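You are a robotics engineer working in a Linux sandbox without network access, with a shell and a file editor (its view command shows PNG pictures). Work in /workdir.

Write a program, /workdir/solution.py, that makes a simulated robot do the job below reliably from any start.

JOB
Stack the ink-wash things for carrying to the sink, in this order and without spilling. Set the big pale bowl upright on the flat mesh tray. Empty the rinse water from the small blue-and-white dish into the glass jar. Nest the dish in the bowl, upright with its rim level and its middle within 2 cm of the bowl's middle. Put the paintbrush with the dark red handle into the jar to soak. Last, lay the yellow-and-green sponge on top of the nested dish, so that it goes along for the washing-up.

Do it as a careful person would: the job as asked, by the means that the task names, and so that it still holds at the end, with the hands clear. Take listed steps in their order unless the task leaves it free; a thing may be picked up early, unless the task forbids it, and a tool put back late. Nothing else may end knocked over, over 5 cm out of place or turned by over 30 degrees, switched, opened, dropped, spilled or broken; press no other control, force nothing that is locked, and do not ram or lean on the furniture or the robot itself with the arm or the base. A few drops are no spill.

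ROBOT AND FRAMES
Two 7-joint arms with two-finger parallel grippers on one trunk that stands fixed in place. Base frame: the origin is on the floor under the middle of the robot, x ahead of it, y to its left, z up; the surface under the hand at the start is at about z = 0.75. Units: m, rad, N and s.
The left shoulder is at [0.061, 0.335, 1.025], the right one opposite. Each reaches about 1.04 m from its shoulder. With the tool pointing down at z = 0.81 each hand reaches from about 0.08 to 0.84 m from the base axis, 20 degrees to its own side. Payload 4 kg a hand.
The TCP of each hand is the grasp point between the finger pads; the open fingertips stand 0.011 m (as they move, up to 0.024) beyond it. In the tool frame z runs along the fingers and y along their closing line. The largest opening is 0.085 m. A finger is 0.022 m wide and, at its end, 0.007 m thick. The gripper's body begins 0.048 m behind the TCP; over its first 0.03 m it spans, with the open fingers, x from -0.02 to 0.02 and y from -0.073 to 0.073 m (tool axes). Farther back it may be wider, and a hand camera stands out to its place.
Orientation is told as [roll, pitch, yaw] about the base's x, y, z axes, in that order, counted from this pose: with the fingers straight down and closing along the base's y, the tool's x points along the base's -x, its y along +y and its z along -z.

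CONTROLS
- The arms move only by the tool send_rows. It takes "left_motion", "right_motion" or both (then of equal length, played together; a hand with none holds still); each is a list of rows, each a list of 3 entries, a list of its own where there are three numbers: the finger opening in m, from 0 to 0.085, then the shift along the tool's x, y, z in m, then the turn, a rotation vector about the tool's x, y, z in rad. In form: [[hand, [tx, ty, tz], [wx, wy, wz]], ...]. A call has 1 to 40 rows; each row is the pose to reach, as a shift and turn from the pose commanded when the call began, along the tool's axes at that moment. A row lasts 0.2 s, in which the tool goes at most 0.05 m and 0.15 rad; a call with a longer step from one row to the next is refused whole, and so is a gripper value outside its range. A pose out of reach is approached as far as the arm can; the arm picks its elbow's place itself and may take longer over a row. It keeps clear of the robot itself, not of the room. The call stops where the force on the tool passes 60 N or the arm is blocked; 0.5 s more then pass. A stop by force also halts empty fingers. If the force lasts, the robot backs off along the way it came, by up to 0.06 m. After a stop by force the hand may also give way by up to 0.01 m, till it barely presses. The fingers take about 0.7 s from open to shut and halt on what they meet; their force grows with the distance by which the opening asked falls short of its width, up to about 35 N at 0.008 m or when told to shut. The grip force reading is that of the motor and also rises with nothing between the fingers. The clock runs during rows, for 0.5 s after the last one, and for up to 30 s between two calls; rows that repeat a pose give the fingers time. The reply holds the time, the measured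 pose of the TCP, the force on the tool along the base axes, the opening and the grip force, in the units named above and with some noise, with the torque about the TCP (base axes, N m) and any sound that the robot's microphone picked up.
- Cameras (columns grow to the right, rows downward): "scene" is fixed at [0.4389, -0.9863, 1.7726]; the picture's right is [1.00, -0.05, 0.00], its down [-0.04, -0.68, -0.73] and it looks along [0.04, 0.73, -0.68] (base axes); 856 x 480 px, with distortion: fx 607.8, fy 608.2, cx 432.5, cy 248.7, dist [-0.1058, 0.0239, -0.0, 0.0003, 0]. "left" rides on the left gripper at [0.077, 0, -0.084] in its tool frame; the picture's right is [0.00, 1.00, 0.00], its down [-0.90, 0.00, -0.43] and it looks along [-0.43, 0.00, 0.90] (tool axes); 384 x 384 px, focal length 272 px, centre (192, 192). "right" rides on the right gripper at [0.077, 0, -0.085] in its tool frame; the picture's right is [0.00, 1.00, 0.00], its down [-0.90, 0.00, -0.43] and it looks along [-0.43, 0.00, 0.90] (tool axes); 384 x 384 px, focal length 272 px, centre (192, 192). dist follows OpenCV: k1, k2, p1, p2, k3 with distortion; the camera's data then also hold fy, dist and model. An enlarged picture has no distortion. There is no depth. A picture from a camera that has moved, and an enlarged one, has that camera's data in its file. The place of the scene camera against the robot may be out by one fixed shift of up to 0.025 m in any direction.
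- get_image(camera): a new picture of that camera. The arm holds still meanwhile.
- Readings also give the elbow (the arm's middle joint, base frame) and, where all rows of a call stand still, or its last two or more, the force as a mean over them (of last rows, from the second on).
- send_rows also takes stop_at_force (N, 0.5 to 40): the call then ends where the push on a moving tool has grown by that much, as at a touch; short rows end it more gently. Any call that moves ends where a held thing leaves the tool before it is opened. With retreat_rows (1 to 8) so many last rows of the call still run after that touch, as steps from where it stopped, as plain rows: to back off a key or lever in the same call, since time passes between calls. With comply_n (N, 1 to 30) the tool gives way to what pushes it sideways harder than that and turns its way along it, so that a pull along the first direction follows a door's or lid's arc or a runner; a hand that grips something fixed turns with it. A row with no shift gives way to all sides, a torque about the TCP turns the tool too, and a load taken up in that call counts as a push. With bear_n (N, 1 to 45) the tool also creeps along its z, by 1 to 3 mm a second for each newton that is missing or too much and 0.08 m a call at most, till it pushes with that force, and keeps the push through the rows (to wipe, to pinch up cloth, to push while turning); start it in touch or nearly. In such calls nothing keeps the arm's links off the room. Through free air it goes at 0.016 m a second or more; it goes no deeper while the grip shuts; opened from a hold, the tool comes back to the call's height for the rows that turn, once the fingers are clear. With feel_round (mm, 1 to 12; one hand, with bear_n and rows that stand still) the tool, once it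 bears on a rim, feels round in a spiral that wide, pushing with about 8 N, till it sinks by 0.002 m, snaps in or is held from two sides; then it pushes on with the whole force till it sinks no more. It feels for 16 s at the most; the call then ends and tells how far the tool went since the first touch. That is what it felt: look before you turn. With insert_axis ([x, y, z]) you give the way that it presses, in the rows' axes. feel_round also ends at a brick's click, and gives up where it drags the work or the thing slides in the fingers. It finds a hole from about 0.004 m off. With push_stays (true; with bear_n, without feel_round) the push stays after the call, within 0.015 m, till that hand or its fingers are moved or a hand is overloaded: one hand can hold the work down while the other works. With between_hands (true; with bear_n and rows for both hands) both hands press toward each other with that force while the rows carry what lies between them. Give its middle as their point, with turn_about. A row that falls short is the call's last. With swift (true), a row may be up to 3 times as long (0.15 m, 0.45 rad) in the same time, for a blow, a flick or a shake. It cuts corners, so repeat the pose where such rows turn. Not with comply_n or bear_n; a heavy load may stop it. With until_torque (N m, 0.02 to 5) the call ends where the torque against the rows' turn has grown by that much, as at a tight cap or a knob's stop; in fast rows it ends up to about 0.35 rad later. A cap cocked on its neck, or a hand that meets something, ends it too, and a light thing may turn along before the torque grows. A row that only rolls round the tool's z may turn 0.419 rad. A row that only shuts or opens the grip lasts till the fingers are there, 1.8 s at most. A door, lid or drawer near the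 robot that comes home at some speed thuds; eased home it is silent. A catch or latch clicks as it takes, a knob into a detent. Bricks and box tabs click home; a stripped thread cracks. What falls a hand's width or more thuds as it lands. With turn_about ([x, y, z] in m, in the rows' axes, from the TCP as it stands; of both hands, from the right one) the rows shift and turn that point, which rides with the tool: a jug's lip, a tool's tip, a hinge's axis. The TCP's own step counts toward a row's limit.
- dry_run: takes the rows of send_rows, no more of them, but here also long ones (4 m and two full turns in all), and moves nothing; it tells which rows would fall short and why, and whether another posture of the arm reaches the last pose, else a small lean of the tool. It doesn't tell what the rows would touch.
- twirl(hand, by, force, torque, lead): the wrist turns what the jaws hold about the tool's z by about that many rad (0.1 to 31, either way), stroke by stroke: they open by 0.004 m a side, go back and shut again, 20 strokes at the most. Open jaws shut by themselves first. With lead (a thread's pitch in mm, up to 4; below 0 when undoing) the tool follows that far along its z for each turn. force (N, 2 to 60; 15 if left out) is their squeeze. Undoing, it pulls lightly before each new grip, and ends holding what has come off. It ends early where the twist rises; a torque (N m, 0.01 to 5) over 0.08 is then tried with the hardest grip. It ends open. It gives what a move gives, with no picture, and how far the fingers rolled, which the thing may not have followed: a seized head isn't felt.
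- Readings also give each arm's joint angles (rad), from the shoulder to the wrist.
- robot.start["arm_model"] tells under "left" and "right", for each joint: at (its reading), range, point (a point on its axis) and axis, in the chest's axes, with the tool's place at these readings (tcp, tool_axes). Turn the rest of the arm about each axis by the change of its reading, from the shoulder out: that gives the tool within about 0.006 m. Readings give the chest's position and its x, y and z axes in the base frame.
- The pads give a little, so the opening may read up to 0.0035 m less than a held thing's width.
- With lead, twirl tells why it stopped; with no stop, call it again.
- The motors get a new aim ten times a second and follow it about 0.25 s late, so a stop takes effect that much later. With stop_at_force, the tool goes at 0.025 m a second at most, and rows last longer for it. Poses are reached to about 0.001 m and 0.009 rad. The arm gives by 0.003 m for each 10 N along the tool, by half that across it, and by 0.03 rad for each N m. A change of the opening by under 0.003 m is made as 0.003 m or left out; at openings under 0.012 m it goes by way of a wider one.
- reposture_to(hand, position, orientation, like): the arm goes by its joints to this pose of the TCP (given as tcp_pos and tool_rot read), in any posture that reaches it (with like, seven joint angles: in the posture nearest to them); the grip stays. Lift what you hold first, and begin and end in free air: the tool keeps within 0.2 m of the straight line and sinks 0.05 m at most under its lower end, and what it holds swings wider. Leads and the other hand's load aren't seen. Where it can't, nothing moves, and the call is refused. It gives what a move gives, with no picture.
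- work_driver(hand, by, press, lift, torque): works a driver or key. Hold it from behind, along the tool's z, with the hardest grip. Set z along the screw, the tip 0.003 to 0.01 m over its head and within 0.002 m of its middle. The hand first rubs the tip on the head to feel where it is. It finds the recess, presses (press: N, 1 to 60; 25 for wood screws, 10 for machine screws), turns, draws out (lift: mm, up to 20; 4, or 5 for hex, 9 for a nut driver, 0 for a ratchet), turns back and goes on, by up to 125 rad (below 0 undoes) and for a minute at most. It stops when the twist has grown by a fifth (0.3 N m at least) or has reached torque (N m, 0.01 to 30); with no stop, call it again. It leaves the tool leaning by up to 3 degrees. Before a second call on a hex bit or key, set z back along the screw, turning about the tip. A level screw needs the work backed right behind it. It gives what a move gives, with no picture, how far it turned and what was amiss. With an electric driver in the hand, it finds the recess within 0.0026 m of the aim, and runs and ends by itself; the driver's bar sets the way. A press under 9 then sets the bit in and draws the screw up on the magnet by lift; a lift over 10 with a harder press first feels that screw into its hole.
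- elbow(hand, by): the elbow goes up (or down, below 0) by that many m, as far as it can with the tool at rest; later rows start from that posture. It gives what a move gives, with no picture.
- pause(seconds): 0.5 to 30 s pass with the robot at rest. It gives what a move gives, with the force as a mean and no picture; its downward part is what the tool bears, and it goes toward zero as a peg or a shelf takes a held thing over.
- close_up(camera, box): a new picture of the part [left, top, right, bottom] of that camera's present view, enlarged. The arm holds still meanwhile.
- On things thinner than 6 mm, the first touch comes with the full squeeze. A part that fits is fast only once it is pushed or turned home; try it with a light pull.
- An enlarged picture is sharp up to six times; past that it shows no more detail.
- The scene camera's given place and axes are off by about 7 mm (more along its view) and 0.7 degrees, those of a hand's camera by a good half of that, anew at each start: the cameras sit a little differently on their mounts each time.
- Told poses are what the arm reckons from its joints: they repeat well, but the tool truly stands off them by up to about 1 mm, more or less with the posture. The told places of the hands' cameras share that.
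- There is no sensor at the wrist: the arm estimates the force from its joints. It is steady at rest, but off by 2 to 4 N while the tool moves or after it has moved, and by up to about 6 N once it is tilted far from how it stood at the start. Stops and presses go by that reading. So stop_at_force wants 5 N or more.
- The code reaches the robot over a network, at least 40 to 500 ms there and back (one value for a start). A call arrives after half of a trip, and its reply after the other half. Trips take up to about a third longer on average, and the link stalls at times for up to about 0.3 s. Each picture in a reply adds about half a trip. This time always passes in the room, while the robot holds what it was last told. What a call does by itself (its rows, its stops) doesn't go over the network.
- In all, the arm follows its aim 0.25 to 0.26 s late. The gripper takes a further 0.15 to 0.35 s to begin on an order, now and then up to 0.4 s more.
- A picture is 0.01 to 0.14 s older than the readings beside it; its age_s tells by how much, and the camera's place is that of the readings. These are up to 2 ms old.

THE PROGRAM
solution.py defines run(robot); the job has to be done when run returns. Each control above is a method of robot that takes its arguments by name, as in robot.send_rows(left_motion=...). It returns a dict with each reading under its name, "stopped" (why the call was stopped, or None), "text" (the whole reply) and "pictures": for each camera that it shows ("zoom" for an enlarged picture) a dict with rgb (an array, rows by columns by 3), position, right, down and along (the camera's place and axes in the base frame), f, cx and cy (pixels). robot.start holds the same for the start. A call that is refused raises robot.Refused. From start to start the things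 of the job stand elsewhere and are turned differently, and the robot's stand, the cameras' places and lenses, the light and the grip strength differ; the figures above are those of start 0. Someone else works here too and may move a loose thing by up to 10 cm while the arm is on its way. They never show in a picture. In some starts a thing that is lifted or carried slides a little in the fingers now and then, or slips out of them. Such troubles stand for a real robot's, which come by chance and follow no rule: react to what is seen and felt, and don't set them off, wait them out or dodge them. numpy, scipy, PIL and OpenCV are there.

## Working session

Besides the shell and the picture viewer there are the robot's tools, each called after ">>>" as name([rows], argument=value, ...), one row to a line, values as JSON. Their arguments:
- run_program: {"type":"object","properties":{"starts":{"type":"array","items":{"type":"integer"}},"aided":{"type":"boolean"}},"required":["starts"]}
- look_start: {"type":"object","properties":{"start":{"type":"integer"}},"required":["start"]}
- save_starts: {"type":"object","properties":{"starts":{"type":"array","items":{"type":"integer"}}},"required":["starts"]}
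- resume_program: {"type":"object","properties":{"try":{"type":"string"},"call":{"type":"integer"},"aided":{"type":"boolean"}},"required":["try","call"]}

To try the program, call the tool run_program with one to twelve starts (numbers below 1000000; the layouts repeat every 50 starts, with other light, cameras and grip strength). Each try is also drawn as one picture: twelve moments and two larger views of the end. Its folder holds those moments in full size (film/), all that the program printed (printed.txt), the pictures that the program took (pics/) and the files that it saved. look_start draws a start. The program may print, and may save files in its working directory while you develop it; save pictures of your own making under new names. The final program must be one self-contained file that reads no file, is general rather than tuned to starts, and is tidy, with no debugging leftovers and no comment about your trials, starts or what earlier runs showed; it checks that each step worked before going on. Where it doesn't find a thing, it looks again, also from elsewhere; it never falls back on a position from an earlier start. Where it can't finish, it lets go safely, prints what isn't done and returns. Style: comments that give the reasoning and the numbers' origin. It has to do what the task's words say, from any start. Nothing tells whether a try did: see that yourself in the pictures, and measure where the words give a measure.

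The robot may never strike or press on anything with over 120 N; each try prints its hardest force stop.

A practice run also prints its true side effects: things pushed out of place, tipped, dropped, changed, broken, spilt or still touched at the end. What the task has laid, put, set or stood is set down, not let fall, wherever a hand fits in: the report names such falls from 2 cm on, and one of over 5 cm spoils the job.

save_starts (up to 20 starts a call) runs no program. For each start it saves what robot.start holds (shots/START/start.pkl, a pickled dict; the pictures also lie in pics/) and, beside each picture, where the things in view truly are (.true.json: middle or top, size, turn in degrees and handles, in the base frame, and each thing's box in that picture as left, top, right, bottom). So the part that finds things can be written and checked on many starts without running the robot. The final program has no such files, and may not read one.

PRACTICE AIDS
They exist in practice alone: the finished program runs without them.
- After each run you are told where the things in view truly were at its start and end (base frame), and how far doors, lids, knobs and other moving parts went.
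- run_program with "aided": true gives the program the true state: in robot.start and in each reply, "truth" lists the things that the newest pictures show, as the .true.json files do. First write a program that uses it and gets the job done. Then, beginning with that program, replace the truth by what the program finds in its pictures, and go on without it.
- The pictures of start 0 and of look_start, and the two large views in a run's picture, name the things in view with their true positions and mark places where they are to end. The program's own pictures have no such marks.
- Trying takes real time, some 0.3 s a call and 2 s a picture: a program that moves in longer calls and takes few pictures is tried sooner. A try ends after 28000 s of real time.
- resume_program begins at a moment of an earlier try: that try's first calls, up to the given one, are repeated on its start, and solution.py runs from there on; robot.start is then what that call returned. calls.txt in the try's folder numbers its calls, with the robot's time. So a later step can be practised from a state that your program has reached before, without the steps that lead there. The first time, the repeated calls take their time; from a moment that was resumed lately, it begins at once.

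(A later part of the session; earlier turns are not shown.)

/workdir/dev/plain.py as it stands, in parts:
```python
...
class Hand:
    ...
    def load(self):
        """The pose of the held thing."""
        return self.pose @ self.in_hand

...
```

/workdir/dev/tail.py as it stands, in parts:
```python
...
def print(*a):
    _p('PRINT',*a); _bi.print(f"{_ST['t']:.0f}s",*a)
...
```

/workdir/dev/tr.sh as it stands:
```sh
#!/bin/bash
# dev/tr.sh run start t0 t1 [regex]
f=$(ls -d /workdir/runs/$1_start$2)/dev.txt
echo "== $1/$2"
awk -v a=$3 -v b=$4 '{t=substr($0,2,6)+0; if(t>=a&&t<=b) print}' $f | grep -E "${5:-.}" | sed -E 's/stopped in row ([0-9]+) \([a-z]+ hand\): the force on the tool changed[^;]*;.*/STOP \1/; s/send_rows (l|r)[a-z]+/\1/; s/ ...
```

```bash
cd /workdir; python - <<'EOF'
import pickle, numpy as np, glob, re
for d in sorted(glob.glob('runs/0[0-2]*_start*')):
    try: L=pickle.load(open(d+'/log.pkl','rb'))
    except Exception: continue
    if len(L)<30: continue
    for name in ('water bowl','ink dish','wash brush','sponge','water jar','mesh tray'):
        prev=None
        for i,e in enumerate(L):
            t=e['truth'].get(name)
            if not t or t.get('at')!=i or 'tool' not in e: continue
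            c=np.array(t['centre'])
            if prev is not None:
                pc,pe,pi=prev
                mv=np.linalg.norm(c-pc)
                held=any(x.get('opening',1)<0.08 and x['tool'][0][2]<0.815 for x in L[pi:i+1] if 'tool' in x)
                if 0.02<mv<0.12 and abs(c[2]-pc[2])<0.002 and c[2]<0.8 and (name=='water jar' or c[2]<0.78) and not held and pe['opening']>0.02:
                    print(d[5:],name,pe['tag'],e['tag'],pe['cam'],e['cam'],'moved %.3f'%mv,'dist before %.3f after %.3f'%(np.linalg.norm(pe['tool'][0]-pc),np.linalg.norm(e['tool'][0]-pc)))
            prev=(c,e,i)
EOF
```

```text
006_start0 ink dish 30 t180 31 t184 left left moved 0.072 dist before 0.157 after 0.059
007_start1 sponge 54 t318 55 t330 right right moved 0.022 dist before 0.057 after 0.159
007_start3 sponge 62 t349 63 t360 right right moved 0.025 dist before 0.057 after 0.147
007_start3 sponge 65 t364 66 t376 right right moved 0.026 dist before 0.057 after 0.147
007_start6 ink dish 30 t208 31 t212 left left moved 0.052 dist before 0.160 after 0.059
007_start9 sponge 71 t508 72 t524 right right moved 0.030 dist before 0.058 after 0.154
010_start14 ink dish 31 t236 32 t241 left left moved 0.059 dist before 0.159 after 0.060
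010_start2 wash brush 39 t281 40 t292 right right moved 0.084 dist before 0.139 after 0.075
010_start3 water bowl 9 t67 10 t70 left left moved 0.063 dist before 0.166 after 0.108
010_start8 water bowl 9 t68 10 t70 left left moved 0.051 dist before 0.169 after 0.109
025_start4 ink dish 27 t197 28 t199 left left moved 0.078 dist before 0.155 after 0.060
026_start53 ink dish 27 t216 28 t219 left left moved 0.092 dist before 0.156 after 0.060
026_start55 ink dish 27 t199 28 t201 left left moved 0.053 dist before 0.154 after 0.059
026_start58 wash brush 37 t270 38 t288 right right moved 0.060 dist before 0.092 after 0.364
026_start62 ink dish 27 t182 28 t184 left left moved 0.052 dist before 0.156 after 0.060
027_start114 wash brush 38 t328 39 t351 right right moved 0.088 dist before 0.082 after 0.301
027_start116 water bowl 9 t80 10 t84 left left moved 0.059 dist before 0.167 after 0.108
```

>>> run_program(starts=[157,20,21,22,23,24,25,26,27,28,29])

```text
start 157: the program ran to its end; ended at 503 s after 216 calls; force stops 0; side effects: none; picture: runs/029_start157/film.png
truly, at the start (base frame, m): water bowl middle [0.472, 0.124, 0.775], turned -80.0 degrees; mesh tray middle [0.505, 0.441, 0.758], turned -175.0 degrees; ink dish middle [0.464, -0.177, 0.763], turned 150.0 degrees; water jar middle [0.54, -0.335, 0.797], turned 63.0 degrees; water bowl top [0.472, 0.124, 0.754], turned -80.0 degrees; wash brush middle [0.899, -0.145, 0.754], turned -89.0 degrees; sponge middle [0.746, -0.323, 0.766]; list card middle [0.655, 0.035, 0.751], turned -95.0 degrees
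truly, at the end (base frame, m): water bowl middle [0.505, 0.441, 0.792], turned -20.0 degrees; mesh tray middle [0.505, 0.441, 0.758], turned -175.0 degrees; ink dish middle [0.504, 0.441, 0.784], turned -139.0 degrees; water jar middle [0.54, -0.335, 0.797], turned 63.0 degrees; wash brush middle [0.539, -0.356, 0.836], turned 88.0 degrees; sponge middle [0.504, 0.441, 0.813]; flower page middle [0.732, 0.323, 0.764], turned to -0.0 degrees (shut 0.0, open 184.0); sketchbook middle [0.725, 0.322, 0.761], turned -124.0 degrees; sketchbook cover middle [0.73, 0.319, 0.751], turned to -0.0 degrees (shut 0.0, open 90.0); eraser middle [0.67, 0.715, 0.756], turned -18.0 degrees; case of medium leads middle [0.762, 0.621, 0.753], turned -54.0 degrees
truly, parts that move: flower page turns from 0 (shut) to 184 (open) degrees: -0 at the start, -0 to -0 on the way, -0 at the end; sketchbook cover turns from 0 (shut) to 90 (open) degrees: -0 at the start, -0 to -0 on the way, -0 at the end
344s Trouble: the brush is not in the right hand
503s All done.

start 20: the program ran to its end; ended at 470 s after 179 calls; force stops 0; side effects: none; picture: runs/029_start20/film.png
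truly, at the start (base frame, m): water bowl middle [0.335, 0.077, 0.775], turned -15.0 degrees; mesh tray middle [0.27, 0.331, 0.758], turned -68.0 degrees; ink dish middle [0.293, -0.096, 0.763], turned 89.0 degrees; water jar middle [0.359, -0.286, 0.797], turned -167.0 degrees; water bowl top [0.335, 0.077, 0.754], turned -15.0 degrees; wash brush middle [0.61, -0.22, 0.754], turned -4.0 degrees; sponge middle [0.502, -0.336, 0.766]; list card middle [0.555, 0.035, 0.751], turned -95.0 degrees
truly, at the end (base frame, m): water bowl middle [0.27, 0.335, 0.792], turned 42.0 degrees; mesh tray middle [0.27, 0.331, 0.758], turned -68.0 degrees; ink dish middle [0.269, 0.332, 0.784], turned 73.0 degrees; water jar middle [0.359, -0.286, 0.797], turned -167.0 degrees; water bowl top [0.27, 0.335, 0.771], turned 42.0 degrees; wash brush middle [0.352, -0.305, 0.836], turned 75.0 degrees; sponge middle [0.266, 0.334, 0.813]; rubber stamp middle [0.69, -0.56, 0.839], turned -84.0 degrees; flower page middle [0.632, 0.323, 0.764], turned to -0.0 degrees (shut 0.0, open 184.0); sketchbook middle [0.626, 0.322, 0.761], turned -124.0 degrees; sketchbook cover middle [0.63, 0.319, 0.751], turned to -0.0 degrees (shut 0.0, open 90.0); case of medium leads middle [0.662, 0.621, 0.753], turned -54.0 degrees; highlighter button middle [0.698, 0.573, 0.757], slid to -0.0 (shut 0.0, open 0.012); eraser middle [0.57, 0.715, 0.756], turned -18.0 degrees; mechanical pencil middle [0.737, 0.591, 0.754], turned -97.0 degrees; ink pad middle [0.714, -0.7, 0.807], turned -90.0 degrees
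truly, parts that move: flower page turns from 0 (shut) to 184 (open) degrees: -0 at the start, -0 to -0 on the way, -0 at the end; sketchbook cover turns from 0 (shut) to 90 (open) degrees: -0 at the start, -0 to -0 on the way, -0 at the end; highlighter button slides from 0 (shut) to 12 (open) mm: -0 at the start, -0 to -0 on the way, -0 at the end
470s All done.

start 21: the program ran to its end; ended at 431 s after 179 calls; force stops 0; side effects: none; picture: runs/029_start21/film.png
truly, at the start (base frame, m): water bowl middle [0.416, 0.165, 0.775], turned -14.0 degrees; mesh tray middle [0.463, 0.395, 0.758], turned 104.0 degrees; ink dish middle [0.357, -0.071, 0.763], turned -45.0 degrees; water jar middle [0.378, -0.189, 0.797], turned 43.0 degrees; water bowl top [0.416, 0.165, 0.754], turned -14.0 degrees; wash brush middle [0.87, -0.21, 0.754], turned 83.0 degrees; sponge middle [0.615, -0.259, 0.766]; list card middle [0.605, 0.035, 0.751], turned -95.0 degrees
truly, at the end (base frame, m): water bowl middle [0.463, 0.39, 0.792], turned 36.0 degrees; mesh tray middle [0.463, 0.395, 0.758], turned 104.0 degrees; ink dish middle [0.463, 0.39, 0.784], turned 29.0 degrees; water jar middle [0.378, -0.189, 0.797], turned 43.0 degrees; wash brush middle [0.38, -0.21, 0.836], turned 89.0 degrees; sponge middle [0.459, 0.391, 0.813]; rubber stamp middle [0.74, -0.56, 0.839], turned -84.0 degrees; flower page middle [0.682, 0.323, 0.764], turned to -0.0 degrees (shut 0.0, open 184.0); fern page middle [0.682, 0.323, 0.763], turned to -0.0 degrees (shut 0.0, open 184.0); sketchbook middle [0.676, 0.322, 0.761], turned -124.0 degrees; sketchbook cover middle [0.68, 0.319, 0.751], turned to -0.0 degrees (shut 0.0, open 90.0); eraser middle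 [0.62, 0.715, 0.756], turned -18.0 degrees; case of medium leads middle [0.712, 0.621, 0.753], turned -54.0 degrees; pink ink brush pen middle [0.754, 0.303, 0.769], turned 24.0 degrees; mechanical pencil middle [0.787, 0.591, 0.754], turned -97.0 degrees; soft drawing pencil middle [0.645, 0.774, 0.753], turned -95.0 degrees
truly, parts that move: flower page turns from 0 (shut) to 184 (open) degrees: -0 at the start, -0 to -0 on the way, -0 at the end; sketchbook cover turns from 0 (shut) to 90 (open) degrees: -0 at the start, -0 to -0 on the way, -0 at the end; fern page turns from 0 (shut) to 184 (open) degrees: -0 at the start, -0 to -0 on the way, -0 at the end
431s All done.

start 22: the program ran to its end; ended at 486 s after 207 calls; force stops 0; side effects: none; picture: runs/029_start22/film.png
truly, at the start (base frame, m): water bowl middle [0.476, 0.154, 0.775], turned 42.0 degrees; mesh tray middle [0.474, 0.444, 0.758], turned -41.0 degrees; ink dish middle [0.359, -0.086, 0.763], turned -164.0 degrees; water jar middle [0.462, -0.242, 0.797], turned -70.0 degrees; water bowl top [0.476, 0.154, 0.754], turned 42.0 degrees; wash brush middle [0.71, -0.22, 0.754], turned -4.0 degrees; sponge middle [0.659, -0.297, 0.766]; list card middle [0.655, 0.035, 0.751], turned -95.0 degrees
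truly, at the end (base frame, m): water bowl middle [0.475, 0.441, 0.792], turned 105.0 degrees; mesh tray middle [0.474, 0.444, 0.758], turned -41.0 degrees; ink dish middle [0.475, 0.441, 0.784], turned -116.0 degrees; water jar middle [0.462, -0.242, 0.797], turned -70.0 degrees; wash brush middle [0.462, -0.262, 0.836], turned 91.0 degrees; sponge middle [0.474, 0.443, 0.813]; rubber stamp middle [0.79, -0.56, 0.839], turned -84.0 degrees; flower page middle [0.732, 0.323, 0.764], turned to -0.0 degrees (shut 0.0, open 184.0); fern page middle [0.732, 0.323, 0.763], turned to -0.0 degrees (shut 0.0, open 184.0); sketchbook middle [0.726, 0.322, 0.761], turned -124.0 degrees; sketchbook cover middle [0.73, 0.319, 0.751], turned to -0.0 degrees (shut 0.0, open 90.0); pencil button middle [0.766, 0.602, 0.754], slid to -0.0 (shut 0.0, open 0.002); case of medium leads middle [0.762, 0.621, 0.753], turned -54.0 degrees; highlighter button middle [0.798, 0.573, 0.757], slid to -0.0 (shut 0.0, open 0.012)
truly, parts that move: flower page turns from 0 (shut) to 184 (open) degrees: -0 at the start, -0 to -0 on the way, -0 at the end; sketchbook cover turns from 0 (shut) to 90 (open) degrees: -0 at the start, -0 to -0 on the way, -0 at the end; pencil button slides from 0 (shut) to 2 (open) mm: -0 at the start, -0 to -0 on the way, -0 at the end; highlighter button slides from 0 (shut) to 12 (open) mm: -0 at the start, -0 to -0 on the way, -0 at the end; fern page turns from 0 (shut) to 184 (open) degrees: -0 at the start, -0 to -0 on the way, -0 at the end; ink pad lid turns from 0 (shut) to 150 (open) degrees: 150 at the start, 150 to 150 on the way, 150 at the end
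204s Trouble: the dish is no longer where it was
486s All done.

start 23: the program ran to its end; ended at 443 s after 177 calls; force stops 0; side effects: none; picture: runs/029_start23/film.png
truly, at the start (base frame, m): water bowl middle [0.383, -0.023, 0.775], turned 65.0 degrees; mesh tray middle [0.353, 0.28, 0.758], turned -140.0 degrees; ink dish middle [0.361, -0.245, 0.763], turned -47.0 degrees; water jar middle [0.346, -0.386, 0.797], turned -135.0 degrees; water bowl top [0.383, -0.023, 0.754], turned 65.0 degrees; wash brush middle [0.565, -0.369, 0.754], turned 130.0 degrees; sponge middle [0.774, -0.369, 0.766]
truly, at the end (base frame, m): water bowl middle [0.352, 0.28, 0.792], turned 81.0 degrees; mesh tray middle [0.353, 0.28, 0.758], turned -140.0 degrees; ink dish middle [0.353, 0.281, 0.784], turned 29.0 degrees; water jar middle [0.346, -0.386, 0.797], turned -135.0 degrees; wash brush middle [0.339, -0.406, 0.836], turned 61.0 degrees; sponge middle [0.346, 0.281, 0.813]; rubber stamp middle [0.74, -0.61, 0.839], turned -84.0 degrees; flower page middle [0.682, 0.273, 0.764], turned to -0.0 degrees (shut 0.0, open 184.0); sketchbook middle [0.675, 0.272, 0.761], turned -124.0 degrees; sketchbook cover middle [0.68, 0.269, 0.751], turned to -0.0 degrees (shut 0.0, open 90.0); wash card middle [0.615, -0.17, 0.751], turned -88.0 degrees
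truly, parts that move: flower page turns from 0 (shut) to 184 (open) degrees: -0 at the start, -0 to -0 on the way, -0 at the end; sketchbook cover turns from 0 (shut) to 90 (open) degrees: -0 at the start, -0 to -0 on the way, -0 at the end; ink pad lid turns from 0 (shut) to 150 (open) degrees: 150 at the start, 150 to 150 on the way, 150 at the end
443s All done.

start 24: the program ran to its end; ended at 472 s after 172 calls; force stops 0; side effects: none; picture: runs/029_start24/film.png
truly, at the start (base frame, m): water bowl middle [0.317, 0.037, 0.775], turned 166.0 degrees; mesh tray middle [0.385, 0.498, 0.758], turned -27.0 degrees; ink dish middle [0.29, -0.26, 0.763], turned 121.0 degrees; water jar middle [0.303, -0.13, 0.797], turned 115.0 degrees; water bowl top [0.317, 0.037, 0.754], turned 166.0 degrees; wash brush middle [0.659, -0.322, 0.754], turned -15.0 degrees; sponge middle [0.445, -0.257, 0.766]; list card middle [0.555, -0.015, 0.751], turned -95.0 degrees; swatch card middle [0.675, 0.005, 0.751], turned -86.0 degrees; flower page middle [0.632, 0.273, 0.764], turned to -0.0 degrees (shut 0.0, open 184.0); sketchbook middle [0.626, 0.272, 0.761], turned -124.0 degrees; sketchbook cover middle [0.63, 0.269, 0.751], turned to -0.0 degrees (shut 0.0, open 90.0); wash card middle [0.565, -0.17, 0.751], turned -88.0 degrees; pink ink brush pen middle [0.704, 0.253, 0.769], turned 24.0 degrees; pen cap middle [0.728, 0.188, 0.757], turned 24.0 degrees
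truly, at the end (base frame, m): water bowl middle [0.386, 0.497, 0.792], turned -133.0 degrees; mesh tray middle [0.385, 0.498, 0.758], turned -27.0 degrees; ink dish middle [0.385, 0.498, 0.784], turned -134.0 degrees; water jar middle [0.303, -0.13, 0.797], turned 115.0 degrees; water bowl top [0.386, 0.497, 0.771], turned -133.0 degrees; wash brush middle [0.285, -0.121, 0.836], turned -30.0 degrees; sponge middle [0.38, 0.495, 0.813]; eraser middle [0.57, 0.665, 0.756], turned -18.0 degrees; case of medium leads middle [0.662, 0.571, 0.753], turned -54.0 degrees; flower page middle [0.632, 0.273, 0.764], turned to -0.0 degrees (shut 0.0, open 184.0); sketchbook middle [0.626, 0.272, 0.761], turned -124.0 degrees; sketchbook cover middle [0.63, 0.269, 0.751], turned to -0.0 degrees (shut 0.0, open 90.0); mechanical pencil middle [0.737, 0.541, 0.754], turned -97.0 degrees; soft drawing pencil middle [0.595, 0.724, 0.753], turned -95.0 degrees; highlighter middle [0.763, 0.499, 0.756], turned -107.0 degrees; medium drawing pencil middle [0.596, 0.757, 0.753], turned -92.0 degrees
truly, parts that move: flower page turns from 0 (shut) to 184 (open) degrees: -0 at the start, -0 to -0 on the way, -0 at the end; sketchbook cover turns from 0 (shut) to 90 (open) degrees: -0 at the start, -0 to -0 on the way, -0 at the end; fern page turns from 0 (shut) to 184 (open) degrees: -0 at the start, -0 to -0 on the way, -0 at the end
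472s All done.

start 25: the program ran to its end; ended at 437 s after 186 calls; force stops 0; side effects: none; picture: runs/029_start25/film.png
truly, at the start (base frame, m): water bowl middle [0.313, 0.109, 0.775], turned -28.0 degrees; mesh tray middle [0.371, 0.555, 0.758], turned 24.0 degrees; ink dish middle [0.346, -0.086, 0.763], turned 130.0 degrees; water jar middle [0.525, -0.336, 0.797], turned 10.0 degrees; water bowl top [0.313, 0.109, 0.754], turned -28.0 degrees; wash brush middle [0.61, -0.22, 0.754], turned -4.0 degrees; sponge middle [0.835, -0.315, 0.766]; list card middle [0.555, 0.035, 0.751], turned -95.0 degrees
truly, at the end (base frame, m): water bowl middle [0.365, 0.554, 0.792], turned 73.0 degrees; mesh tray middle [0.371, 0.555, 0.758], turned 25.0 degrees; ink dish middle [0.364, 0.555, 0.784], turned -122.0 degrees; water jar middle [0.525, -0.336, 0.797], turned 10.0 degrees; wash brush middle [0.525, -0.357, 0.836], turned 90.0 degrees; sponge middle [0.363, 0.549, 0.813]; rubber stamp middle [0.69, -0.56, 0.839], turned -84.0 degrees; flower page middle [0.632, 0.323, 0.764], turned to -0.0 degrees (shut 0.0, open 184.0); sketchbook middle [0.626, 0.322, 0.761], turned -124.0 degrees; sketchbook cover middle [0.63, 0.319, 0.751], turned to -0.0 degrees (shut 0.0, open 90.0); eraser middle [0.57, 0.715, 0.756], turned -18.0 degrees; pink ink brush pen middle [0.704, 0.303, 0.769], turned 24.0 degrees; ink pad middle [0.714, -0.7, 0.807], turned -90.0 degrees; pen cap middle [0.765, 0.376, 0.755], turned -171.0 degrees; ink pad lid middle [0.786, -0.7, 0.831], turned to 150.0 degrees (shut 0.0, open 150.0)
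truly, parts that move: flower page turns from 0 (shut) to 184 (open) degrees: -0 at the start, -0 to -0 on the way, -0 at the end; sketchbook cover turns from 0 (shut) to 90 (open) degrees: -0 at the start, -0 to -0 on the way, -0 at the end; ink pad lid turns from 0 (shut) to 150 (open) degrees: 150 at the start, 150 to 150 on the way, 150 at the end
437s All done.

start 26: the program ran to its end; ended at 424 s after 171 calls; force stops 0; side effects: none; picture: runs/029_start26/film.png
truly, at the start (base frame, m): water bowl middle [0.354, 0.162, 0.775], turned -88.0 degrees; mesh tray middle [0.35, 0.415, 0.758], turned -95.0 degrees; ink dish middle [0.316, 0.018, 0.763], turned -5.0 degrees; water jar middle [0.57, -0.247, 0.797], turned 91.0 degrees; water bowl top [0.354, 0.162, 0.754], turned -88.0 degrees; wash brush middle [0.462, -0.099, 0.754], turned 3.0 degrees; sponge middle [0.875, -0.223, 0.766]; list card middle [0.605, 0.085, 0.751], turned -95.0 degrees; wash card middle [0.615, -0.07, 0.751], turned -88.0 degrees; swatch card middle [0.725, 0.105, 0.751], turned -86.0 degrees
truly, at the end (base frame, m): water bowl middle [0.352, 0.417, 0.792], turned -68.0 degrees; mesh tray middle [0.35, 0.415, 0.758], turned -95.0 degrees; ink dish middle [0.352, 0.417, 0.784], turned 40.0 degrees; water jar middle [0.57, -0.247, 0.797], turned 91.0 degrees; wash brush middle [0.566, -0.228, 0.836], turned -75.0 degrees; sponge middle [0.35, 0.419, 0.813]; rubber stamp middle [0.74, -0.51, 0.839], turned -84.0 degrees; flower page middle [0.682, 0.373, 0.764], turned to -0.0 degrees (shut 0.0, open 184.0); sketchbook middle [0.676, 0.372, 0.761], turned -124.0 degrees; sketchbook cover middle [0.68, 0.369, 0.751], turned to -0.0 degrees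 (shut 0.0, open 90.0); pink ink brush pen middle [0.754, 0.353, 0.769], turned 24.0 degrees; ink pad middle [0.764, -0.65, 0.807], turned -90.0 degrees
truly, parts that move: flower page turns from 0 (shut) to 184 (open) degrees: -0 at the start, -0 to -0 on the way, -0 at the end; sketchbook cover turns from 0 (shut) to 90 (open) degrees: -0 at the start, -0 to -0 on the way, -0 at the end
424s All done.

start 27: the program ran to its end; ended at 555 s after 197 calls; force stops 0; side effects: none; picture: runs/029_start27/film.png
truly, at the start (base frame, m): water bowl middle [0.466, 0.054, 0.775], turned 176.0 degrees; mesh tray middle [0.373, 0.365, 0.758], turned 85.0 degrees; ink dish middle [0.458, -0.157, 0.763], turned -100.0 degrees; water jar middle [0.374, -0.333, 0.797], turned 84.0 degrees; water bowl top [0.466, 0.054, 0.754], turned 176.0 degrees; wash brush middle [0.812, -0.307, 0.754], turned 78.0 degrees; sponge middle [0.584, -0.337, 0.766]; list card middle [0.605, 0.035, 0.751], turned -95.0 degrees; wash card middle [0.615, -0.12, 0.751], turned -88.0 degrees; swatch card middle [0.725, 0.055, 0.751], turned -86.0 degrees; mixing tile middle [0.728, -0.115, 0.753], turned -93.0 degrees; rubber stamp middle [0.74, -0.56, 0.839], turned -84.0 degrees
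truly, at the end (base frame, m): water bowl middle [0.375, 0.366, 0.792], turned 161.0 degrees; mesh tray middle [0.373, 0.365, 0.758], turned 85.0 degrees; ink dish middle [0.375, 0.366, 0.784], turned -71.0 degrees; water jar middle [0.374, -0.333, 0.797], turned 84.0 degrees; wash brush middle [0.372, -0.354, 0.836], turned 86.0 degrees; sponge middle [0.374, 0.366, 0.813]; rubber stamp middle [0.74, -0.56, 0.839], turned -84.0 degrees; flower page middle [0.682, 0.323, 0.764], turned to -0.0 degrees (shut 0.0, open 184.0); sketchbook middle [0.676, 0.322, 0.761], turned -124.0 degrees; sketchbook cover middle [0.68, 0.319, 0.751], turned to -0.0 degrees (shut 0.0, open 90.0); pink ink brush pen middle [0.754, 0.303, 0.769], turned 24.0 degrees; ink pad middle [0.764, -0.7, 0.807], turned -90.0 degrees
truly, parts that move: flower page turns from 0 (shut) to 184 (open) degrees: -0 at the start, -0 to -0 on the way, -0 at the end; sketchbook cover turns from 0 (shut) to 90 (open) degrees: -0 at the start, -0 to -0 on the way, -0 at the end; fern page turns from 0 (shut) to 184 (open) degrees: -0 at the start, -0 to -0 on the way, -0 at the end; ink pad lid turns from 0 (shut) to 150 (open) degrees: 150 at the start, 150 to 150 on the way, 150 at the end
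21s Trouble: the left camera does not see its fingers clearly
134s Trouble: the bowl is not in the left hand
152s Trouble: the bowl is no longer where it was
555s All done.

start 28: the program ran to its end; ended at 420 s after 174 calls; force stops 0; side effects: none; picture: runs/029_start28/film.png
truly, at the start (base frame, m): water bowl middle [0.404, -0.025, 0.775], turned 169.0 degrees; mesh tray middle [0.49, 0.481, 0.758], turned 31.0 degrees; ink dish middle [0.401, -0.294, 0.763], turned 170.0 degrees; water jar middle [0.56, -0.115, 0.797], turned -167.0 degrees; water bowl top [0.404, -0.025, 0.754], turned 169.0 degrees; wash brush middle [0.582, -0.207, 0.754], turned 176.0 degrees; sponge middle [0.872, -0.277, 0.766]
truly, at the end (base frame, m): water bowl middle [0.498, 0.477, 0.792], turned -139.0 degrees; mesh tray middle [0.49, 0.481, 0.758], turned 30.0 degrees; ink dish middle [0.497, 0.477, 0.784], turned -104.0 degrees; water jar middle [0.56, -0.115, 0.797], turned -167.0 degrees; water bowl top [0.498, 0.477, 0.771], turned -139.0 degrees; sponge middle [0.498, 0.478, 0.813]; rubber stamp middle [0.79, -0.56, 0.839], turned -84.0 degrees; flower page middle [0.732, 0.323, 0.764], turned to -0.0 degrees (shut 0.0, open 184.0); fern page middle [0.732, 0.323, 0.763], turned to -0.0 degrees (shut 0.0, open 184.0); sketchbook middle [0.726, 0.322, 0.761], turned -124.0 degrees; sketchbook cover middle [0.73, 0.319, 0.751], turned to -0.0 degrees (shut 0.0, open 90.0); eraser middle [0.67, 0.715, 0.756], turned -18.0 degrees; case of medium leads middle [0.762, 0.621, 0.753], turned -54.0 degrees
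truly, parts that move: flower page turns from 0 (shut) to 184 (open) degrees: -0 at the start, -0 to -0 on the way, -0 at the end; sketchbook cover turns from 0 (shut) to 90 (open) degrees: -0 at the start, -0 to -0 on the way, -0 at the end; fern page turns from 0 (shut) to 184 (open) degrees: -0 at the start, -0 to -0 on the way, -0 at the end
420s All done.

start 29: the program ran to its end; ended at 431 s after 174 calls; force stops 0; side effects: none; picture: runs/029_start29/film.png
truly, at the start (base frame, m): water bowl middle [0.481, 0.08, 0.775], turned 84.0 degrees; mesh tray middle [0.381, 0.361, 0.758], turned -134.0 degrees; ink dish middle [0.436, -0.098, 0.763], turned -73.0 degrees; water jar middle [0.382, -0.294, 0.797], turned 86.0 degrees; water bowl top [0.481, 0.08, 0.754], turned 84.0 degrees; wash brush middle [0.732, -0.204, 0.754], turned -3.0 degrees; sponge middle [0.708, -0.28, 0.766]; list card middle [0.655, 0.035, 0.751], turned -95.0 degrees
truly, at the end (base frame, m): water bowl middle [0.383, 0.36, 0.792], turned -137.0 degrees; mesh tray middle [0.381, 0.361, 0.758], turned -134.0 degrees; ink dish middle [0.383, 0.36, 0.784], turned -43.0 degrees; water jar middle [0.382, -0.294, 0.797], turned 86.0 degrees; wash brush middle [0.374, -0.275, 0.836], turned -63.0 degrees; sponge middle [0.383, 0.361, 0.813]; flower page middle [0.732, 0.323, 0.764], turned to -0.0 degrees (shut 0.0, open 184.0); sketchbook middle [0.726, 0.322, 0.761], turned -124.0 degrees; sketchbook cover middle [0.73, 0.319, 0.751], turned to -0.0 degrees (shut 0.0, open 90.0); eraser middle [0.67, 0.715, 0.756], turned -18.0 degrees; case of medium leads middle [0.762, 0.621, 0.753], turned -54.0 degrees; highlighter button middle [0.798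, 0.573, 0.757], slid to -0.0 (shut 0.0, open 0.012)
truly, parts that move: flower page turns from 0 (shut) to 184 (open) degrees: -0 at the start, -0 to -0 on the way, -0 at the end; sketchbook cover turns from 0 (shut) to 90 (open) degrees: -0 at the start, -0 to -0 on the way, -0 at the end; highlighter button slides from 0 (shut) to 12 (open) mm: -0 at the start, -0 to -0 on the way, -0 at the end; fern page turns from 0 (shut) to 184 (open) degrees: -0 at the start, -0 to -0 on the way, -0 at the end
431s All done.
```

```bash
cd /workdir; W=180 dev/tr.sh 029 27 0 45 "best pads|PRINT"; W=180 dev/tr.sh 029 27 105 185 "send_rows|PRINT|confirm|fit bowl|best bowl"; grep -h "best pads" runs/029_*/dev.txt runs/027_*/dev.txt | awk '{for(i=1;i<=NF;i++) if($i ~ /^m[01]\./) printf "%s ", $i}'; echo; python - <<'EOF'
import pickle, numpy as np, cv2, glob
tiles=[]
def crop(e,p,half):
    pic=e['pic']; R=np.column_stack([pic[n] for n in('right','down','along')]); l=R.T@(p-np.array(pic['position'])); u=l[:2]/l[2]*pic['f']+192; h=half/l[2]*pic['f']
    M=np.float32([[h/96,0,u[0]-h],[0,h/96,u[1]-h]])
    return cv2.warpAffine(np.ascontiguousarray(pic['rgb'][...,::-1]),M,(192,192),flags=cv2.INTER_CUBIC|cv2.WARP_INVERSE_MAP)
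cols=[]
for s in (20,21,23,24,26,27,28,29):
    L=pickle.load(open(f'runs/029_start{s}/log.pkl','rb'))
    D=[(e,f) for e in L for f in e['fits'] if f[1]=='dish' and f[0]=='fit' and f[2]>0.8]
    B=[(e,f) for e in L for f in e['fits'] if f[1]=='brush' and f[0]=='best' and f[3][2]>0.8]
    S=[(e,f) for e in L for f in e['fits'] if f[1]=='sponge' and f[0]=='best' and f[3][2]>0.81 and f[2]>0.7]
    c=[crop(D[0][0],D[0][1][3],0.05),crop(D[-1][0],D[-1][1][3],0.05),crop(B[-1][0],B[-1][1][3],0.08),crop(S[-1][0],S[-1][1][3],0.1)]
    cv2.putText(c[0],str(s),(4,18),0,0.6,(0,255,255),2); cols.append(np.vstack(c))
cv2.imwrite('dev/m1.png',np.hstack(cols))
EOF
```

```text
== 029/27
[21.1 c 6] #3 best pads m0.45 s1.00 [-0.002 -0.001 -0.002] tilt 0.0 
[21.1 c 6] PRINT Trouble: the left camera does not see its fingers clearly
[44.5 c 12] #5 best pads m0.72 s1.00 [0. -0.002 -0.006] tilt 0.0 
== 029/27
[106.1 c 23] l 5 [0.326 0.405 0.898] J [-0.84 0.23 -0.3 2.22 -0.28 0.8 2.05] op 0.0851 F [-0.9, -0.1, 0.9]
[111.2 c 25] l 15 [0.528 0.078 0.94] J [0.06 0.7 -0.51 1.32 0.04 1.2 1.62] op 0.0851 F [-1.4, 2.1, 0.5]
[112.8 c 27] #10 best bowl m0.92 s1.00 [0.468 0.051 0.802] tilt 0.0 
[115.9 c 28] l 5 [0.461 0.118 0.939] J [0.02 0.52 -0.42 1.62 -0.08 1.07 1.74] op 0.0851 F [0.0, 4.4, -0.1]
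[115.9 c 29] #11 fit bowl m0.89 s1.00 [0.467 0.052 0.802] tilt 1.3 
[119.8 c 30] l 9 [0.527 -0.008 0.844] J [0.52 0.99 -0.29 0.98 0.26 1.4 1.58] op 0.0352 F [0.9, 0.9, -0.5]
[119.8 c 31] #12 confirm bowl m0.91 s0.44 [0.465 0.052 0.801] tilt 0.0 
[125.8 c 32] l 21 [0.519 -0.002 0.794] J [0.53 1.02 -0.25 1.08 0.25 1.27 1.58] op 0.0352 F [-0.9, 1.9, 3.2]
[128.0 c 33] l 3 [0.519 -0.001 0.795] J [0.53 1.01 -0.25 1.09 0.25 1.26 1.57] op 0.004 F [-1.2, 2.3, 3.6]
[130.5 c 34] l 7 [0.52 -0.002 0.827] J [0.52 0.97 -0.26 1.06 0.24 1.32 1.58] op 0.004 F [-0.4, 1.3, -1.9]
[133.8 c 36] l 24 [0.501 0.093 0.827] J [0.37 0.83 -0.25 1.38 0.22 1.15 1.55] op 0.0 F [0.1, 3.1, 3.0] stopped in row 8 (left hand): the held thing left the tool; the commanded pos
[133.8 c 36] PRINT Trouble: the bowl is not in the left hand
[135.9 c 37] l 3 [0.501 0.094 0.827] J [0.37 0.83 -0.25 1.38 0.22 1.16 1.55] op 0.0299 F [-1.2, 2.1, 3.4]
[138.2 c 38] l 6 [0.511 0.086 0.886] J [0.37 0.78 -0.26 1.26 0.2 1.32 1.56] op 0.0299 F [-1.4, -1.8, 1.8]
[141.3 c 39] l 10 [0.493 0.178 0.933] J [-0.08 0.51 -0.35 1.64 -0.13 1.03 1.68] op 0.0851 F [0.8, 4.1, 0.0]
[141.3 c 40] #14 best bowl m0.98 s0.82 [0.458 0.088 0.802] tilt 0.0 
[144.5 c 41] l 4 [0.511 0.128 0.935] J [0.03 0.56 -0.35 1.54 -0.11 1.05 1.57] op 0.0851 F [3.4, 2.9, 1.0]
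[144.5 c 42] #15 best bowl m0.92 s1.00 [0.458 0.088 0.802] tilt 0.0 
[147.8 c 43] l 5 [0.434 0.149 0.935] J [-0.05 0.41 -0.39 1.81 -0.16 0.94 1.62] op 0.0851 F [0.3, 1.7, -0.8]
[147.8 c 44] #16 fit bowl m0.96 s1.00 [0.457 0.088 0.802] tilt 0.9 
[151.6 c 45] l 9 [0.531 0.046 0.844] J [0.44 0.92 -0.22 1.12 0.17 1.32 1.44] op 0.0356 F [2.1, 0.1, 1.2]
[151.6 c 46] #17 confirm bowl m0.08 s0.43 [0.454 0.095 0.801] tilt 0.0 
[151.6 c 46] PRINT Trouble: the bowl is no longer where it was
[154.1 c 47] l 3 [0.531 0.046 0.844] J [0.44 0.92 -0.22 1.12 0.17 1.32 1.44] op 0.0356 F [2.2, -0.1, 1.3]
[156.3 c 48] l 6 [0.542 0.04 0.902] J [0.44 0.89 -0.23 0.98 0.16 1.49 1.45] op 0.0356 F [-1.0, 2.3, 3.2]
[159.6 c 49] l 11 [0.499 0.14 0.934] J [0.03 0.48 -0.29 1.68 -0.18 0.93 1.4] op 0.0851 F [2.0, 2.5, 0.7]
[159.6 c 50] #18 best bowl m1.00 s0.94 [0.488 0.146 0.802] tilt 0.0 
[163.2 c 51] l 6 [0.515 0.208 0.935] J [-0.07 0.44 -0.22 1.73 -0.22 0.88 1.31] op 0.0851 F [-1.6, 1.9, 0.6]
[163.2 c 52] #19 best bowl m0.96 s1.00 [0.489 0.147 0.802] tilt 0.0 
[166.5 c 53] l 5 [0.438 0.187 0.935] J [-0.04 0.29 -0.26 1.96 -0.25 0.78 1.28] op 0.0851 F [0.8, 2.9, 2.8]
[166.5 c 54] #20 fit bowl m0.96 s1.00 [0.488 0.147 0.802] tilt 1.2 
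[170.3 c 55] l 9 [0.574 0.148 0.843] J [0.24 0.89 -0.14 1.17 0.04 1.28 1.22] op 0.0348 F [-0.4, 0.2, 2.0]
[170.3 c 56] #21 confirm bowl m1.00 s0.44 [0.487 0.146 0.801] tilt 0.0 
[176.7 c 57] l 22 [0.563 0.146 0.795] J [0.24 0.93 -0.14 1.25 0.05 1.15 1.21] op 0.0348 F [1.6, 1.7, 0.4]
[179.0 c 58] l 3 [0.563 0.146 0.794] J [0.24 0.93 -0.14 1.26 0.05 1.14 1.21] op 0.0064 F [0.5, 1.0, 0.6]
[181.4 c 59] l 7 [0.564 0.147 0.827] J [0.24 0.88 -0.14 1.24 0.05 1.21 1.21] op 0.0064 F [1.4, 1.5, -1.7]
m0.96 m0.86 m0.96 m0.96 m0.96 m0.94 m0.89 m1.00 m0.86 m0.95 m0.97 m0.99 m0.93 m0.96 m0.96 m0.99 m0.45 m0.72 m0.99 m0.95 m1.00 m0.96 m0.82 m1.00 m0.99 m1.00 m0.91 m0.93 m0.96 m0.97 m0.96 m0.96 m0.99 m0.91 m0.97 
```

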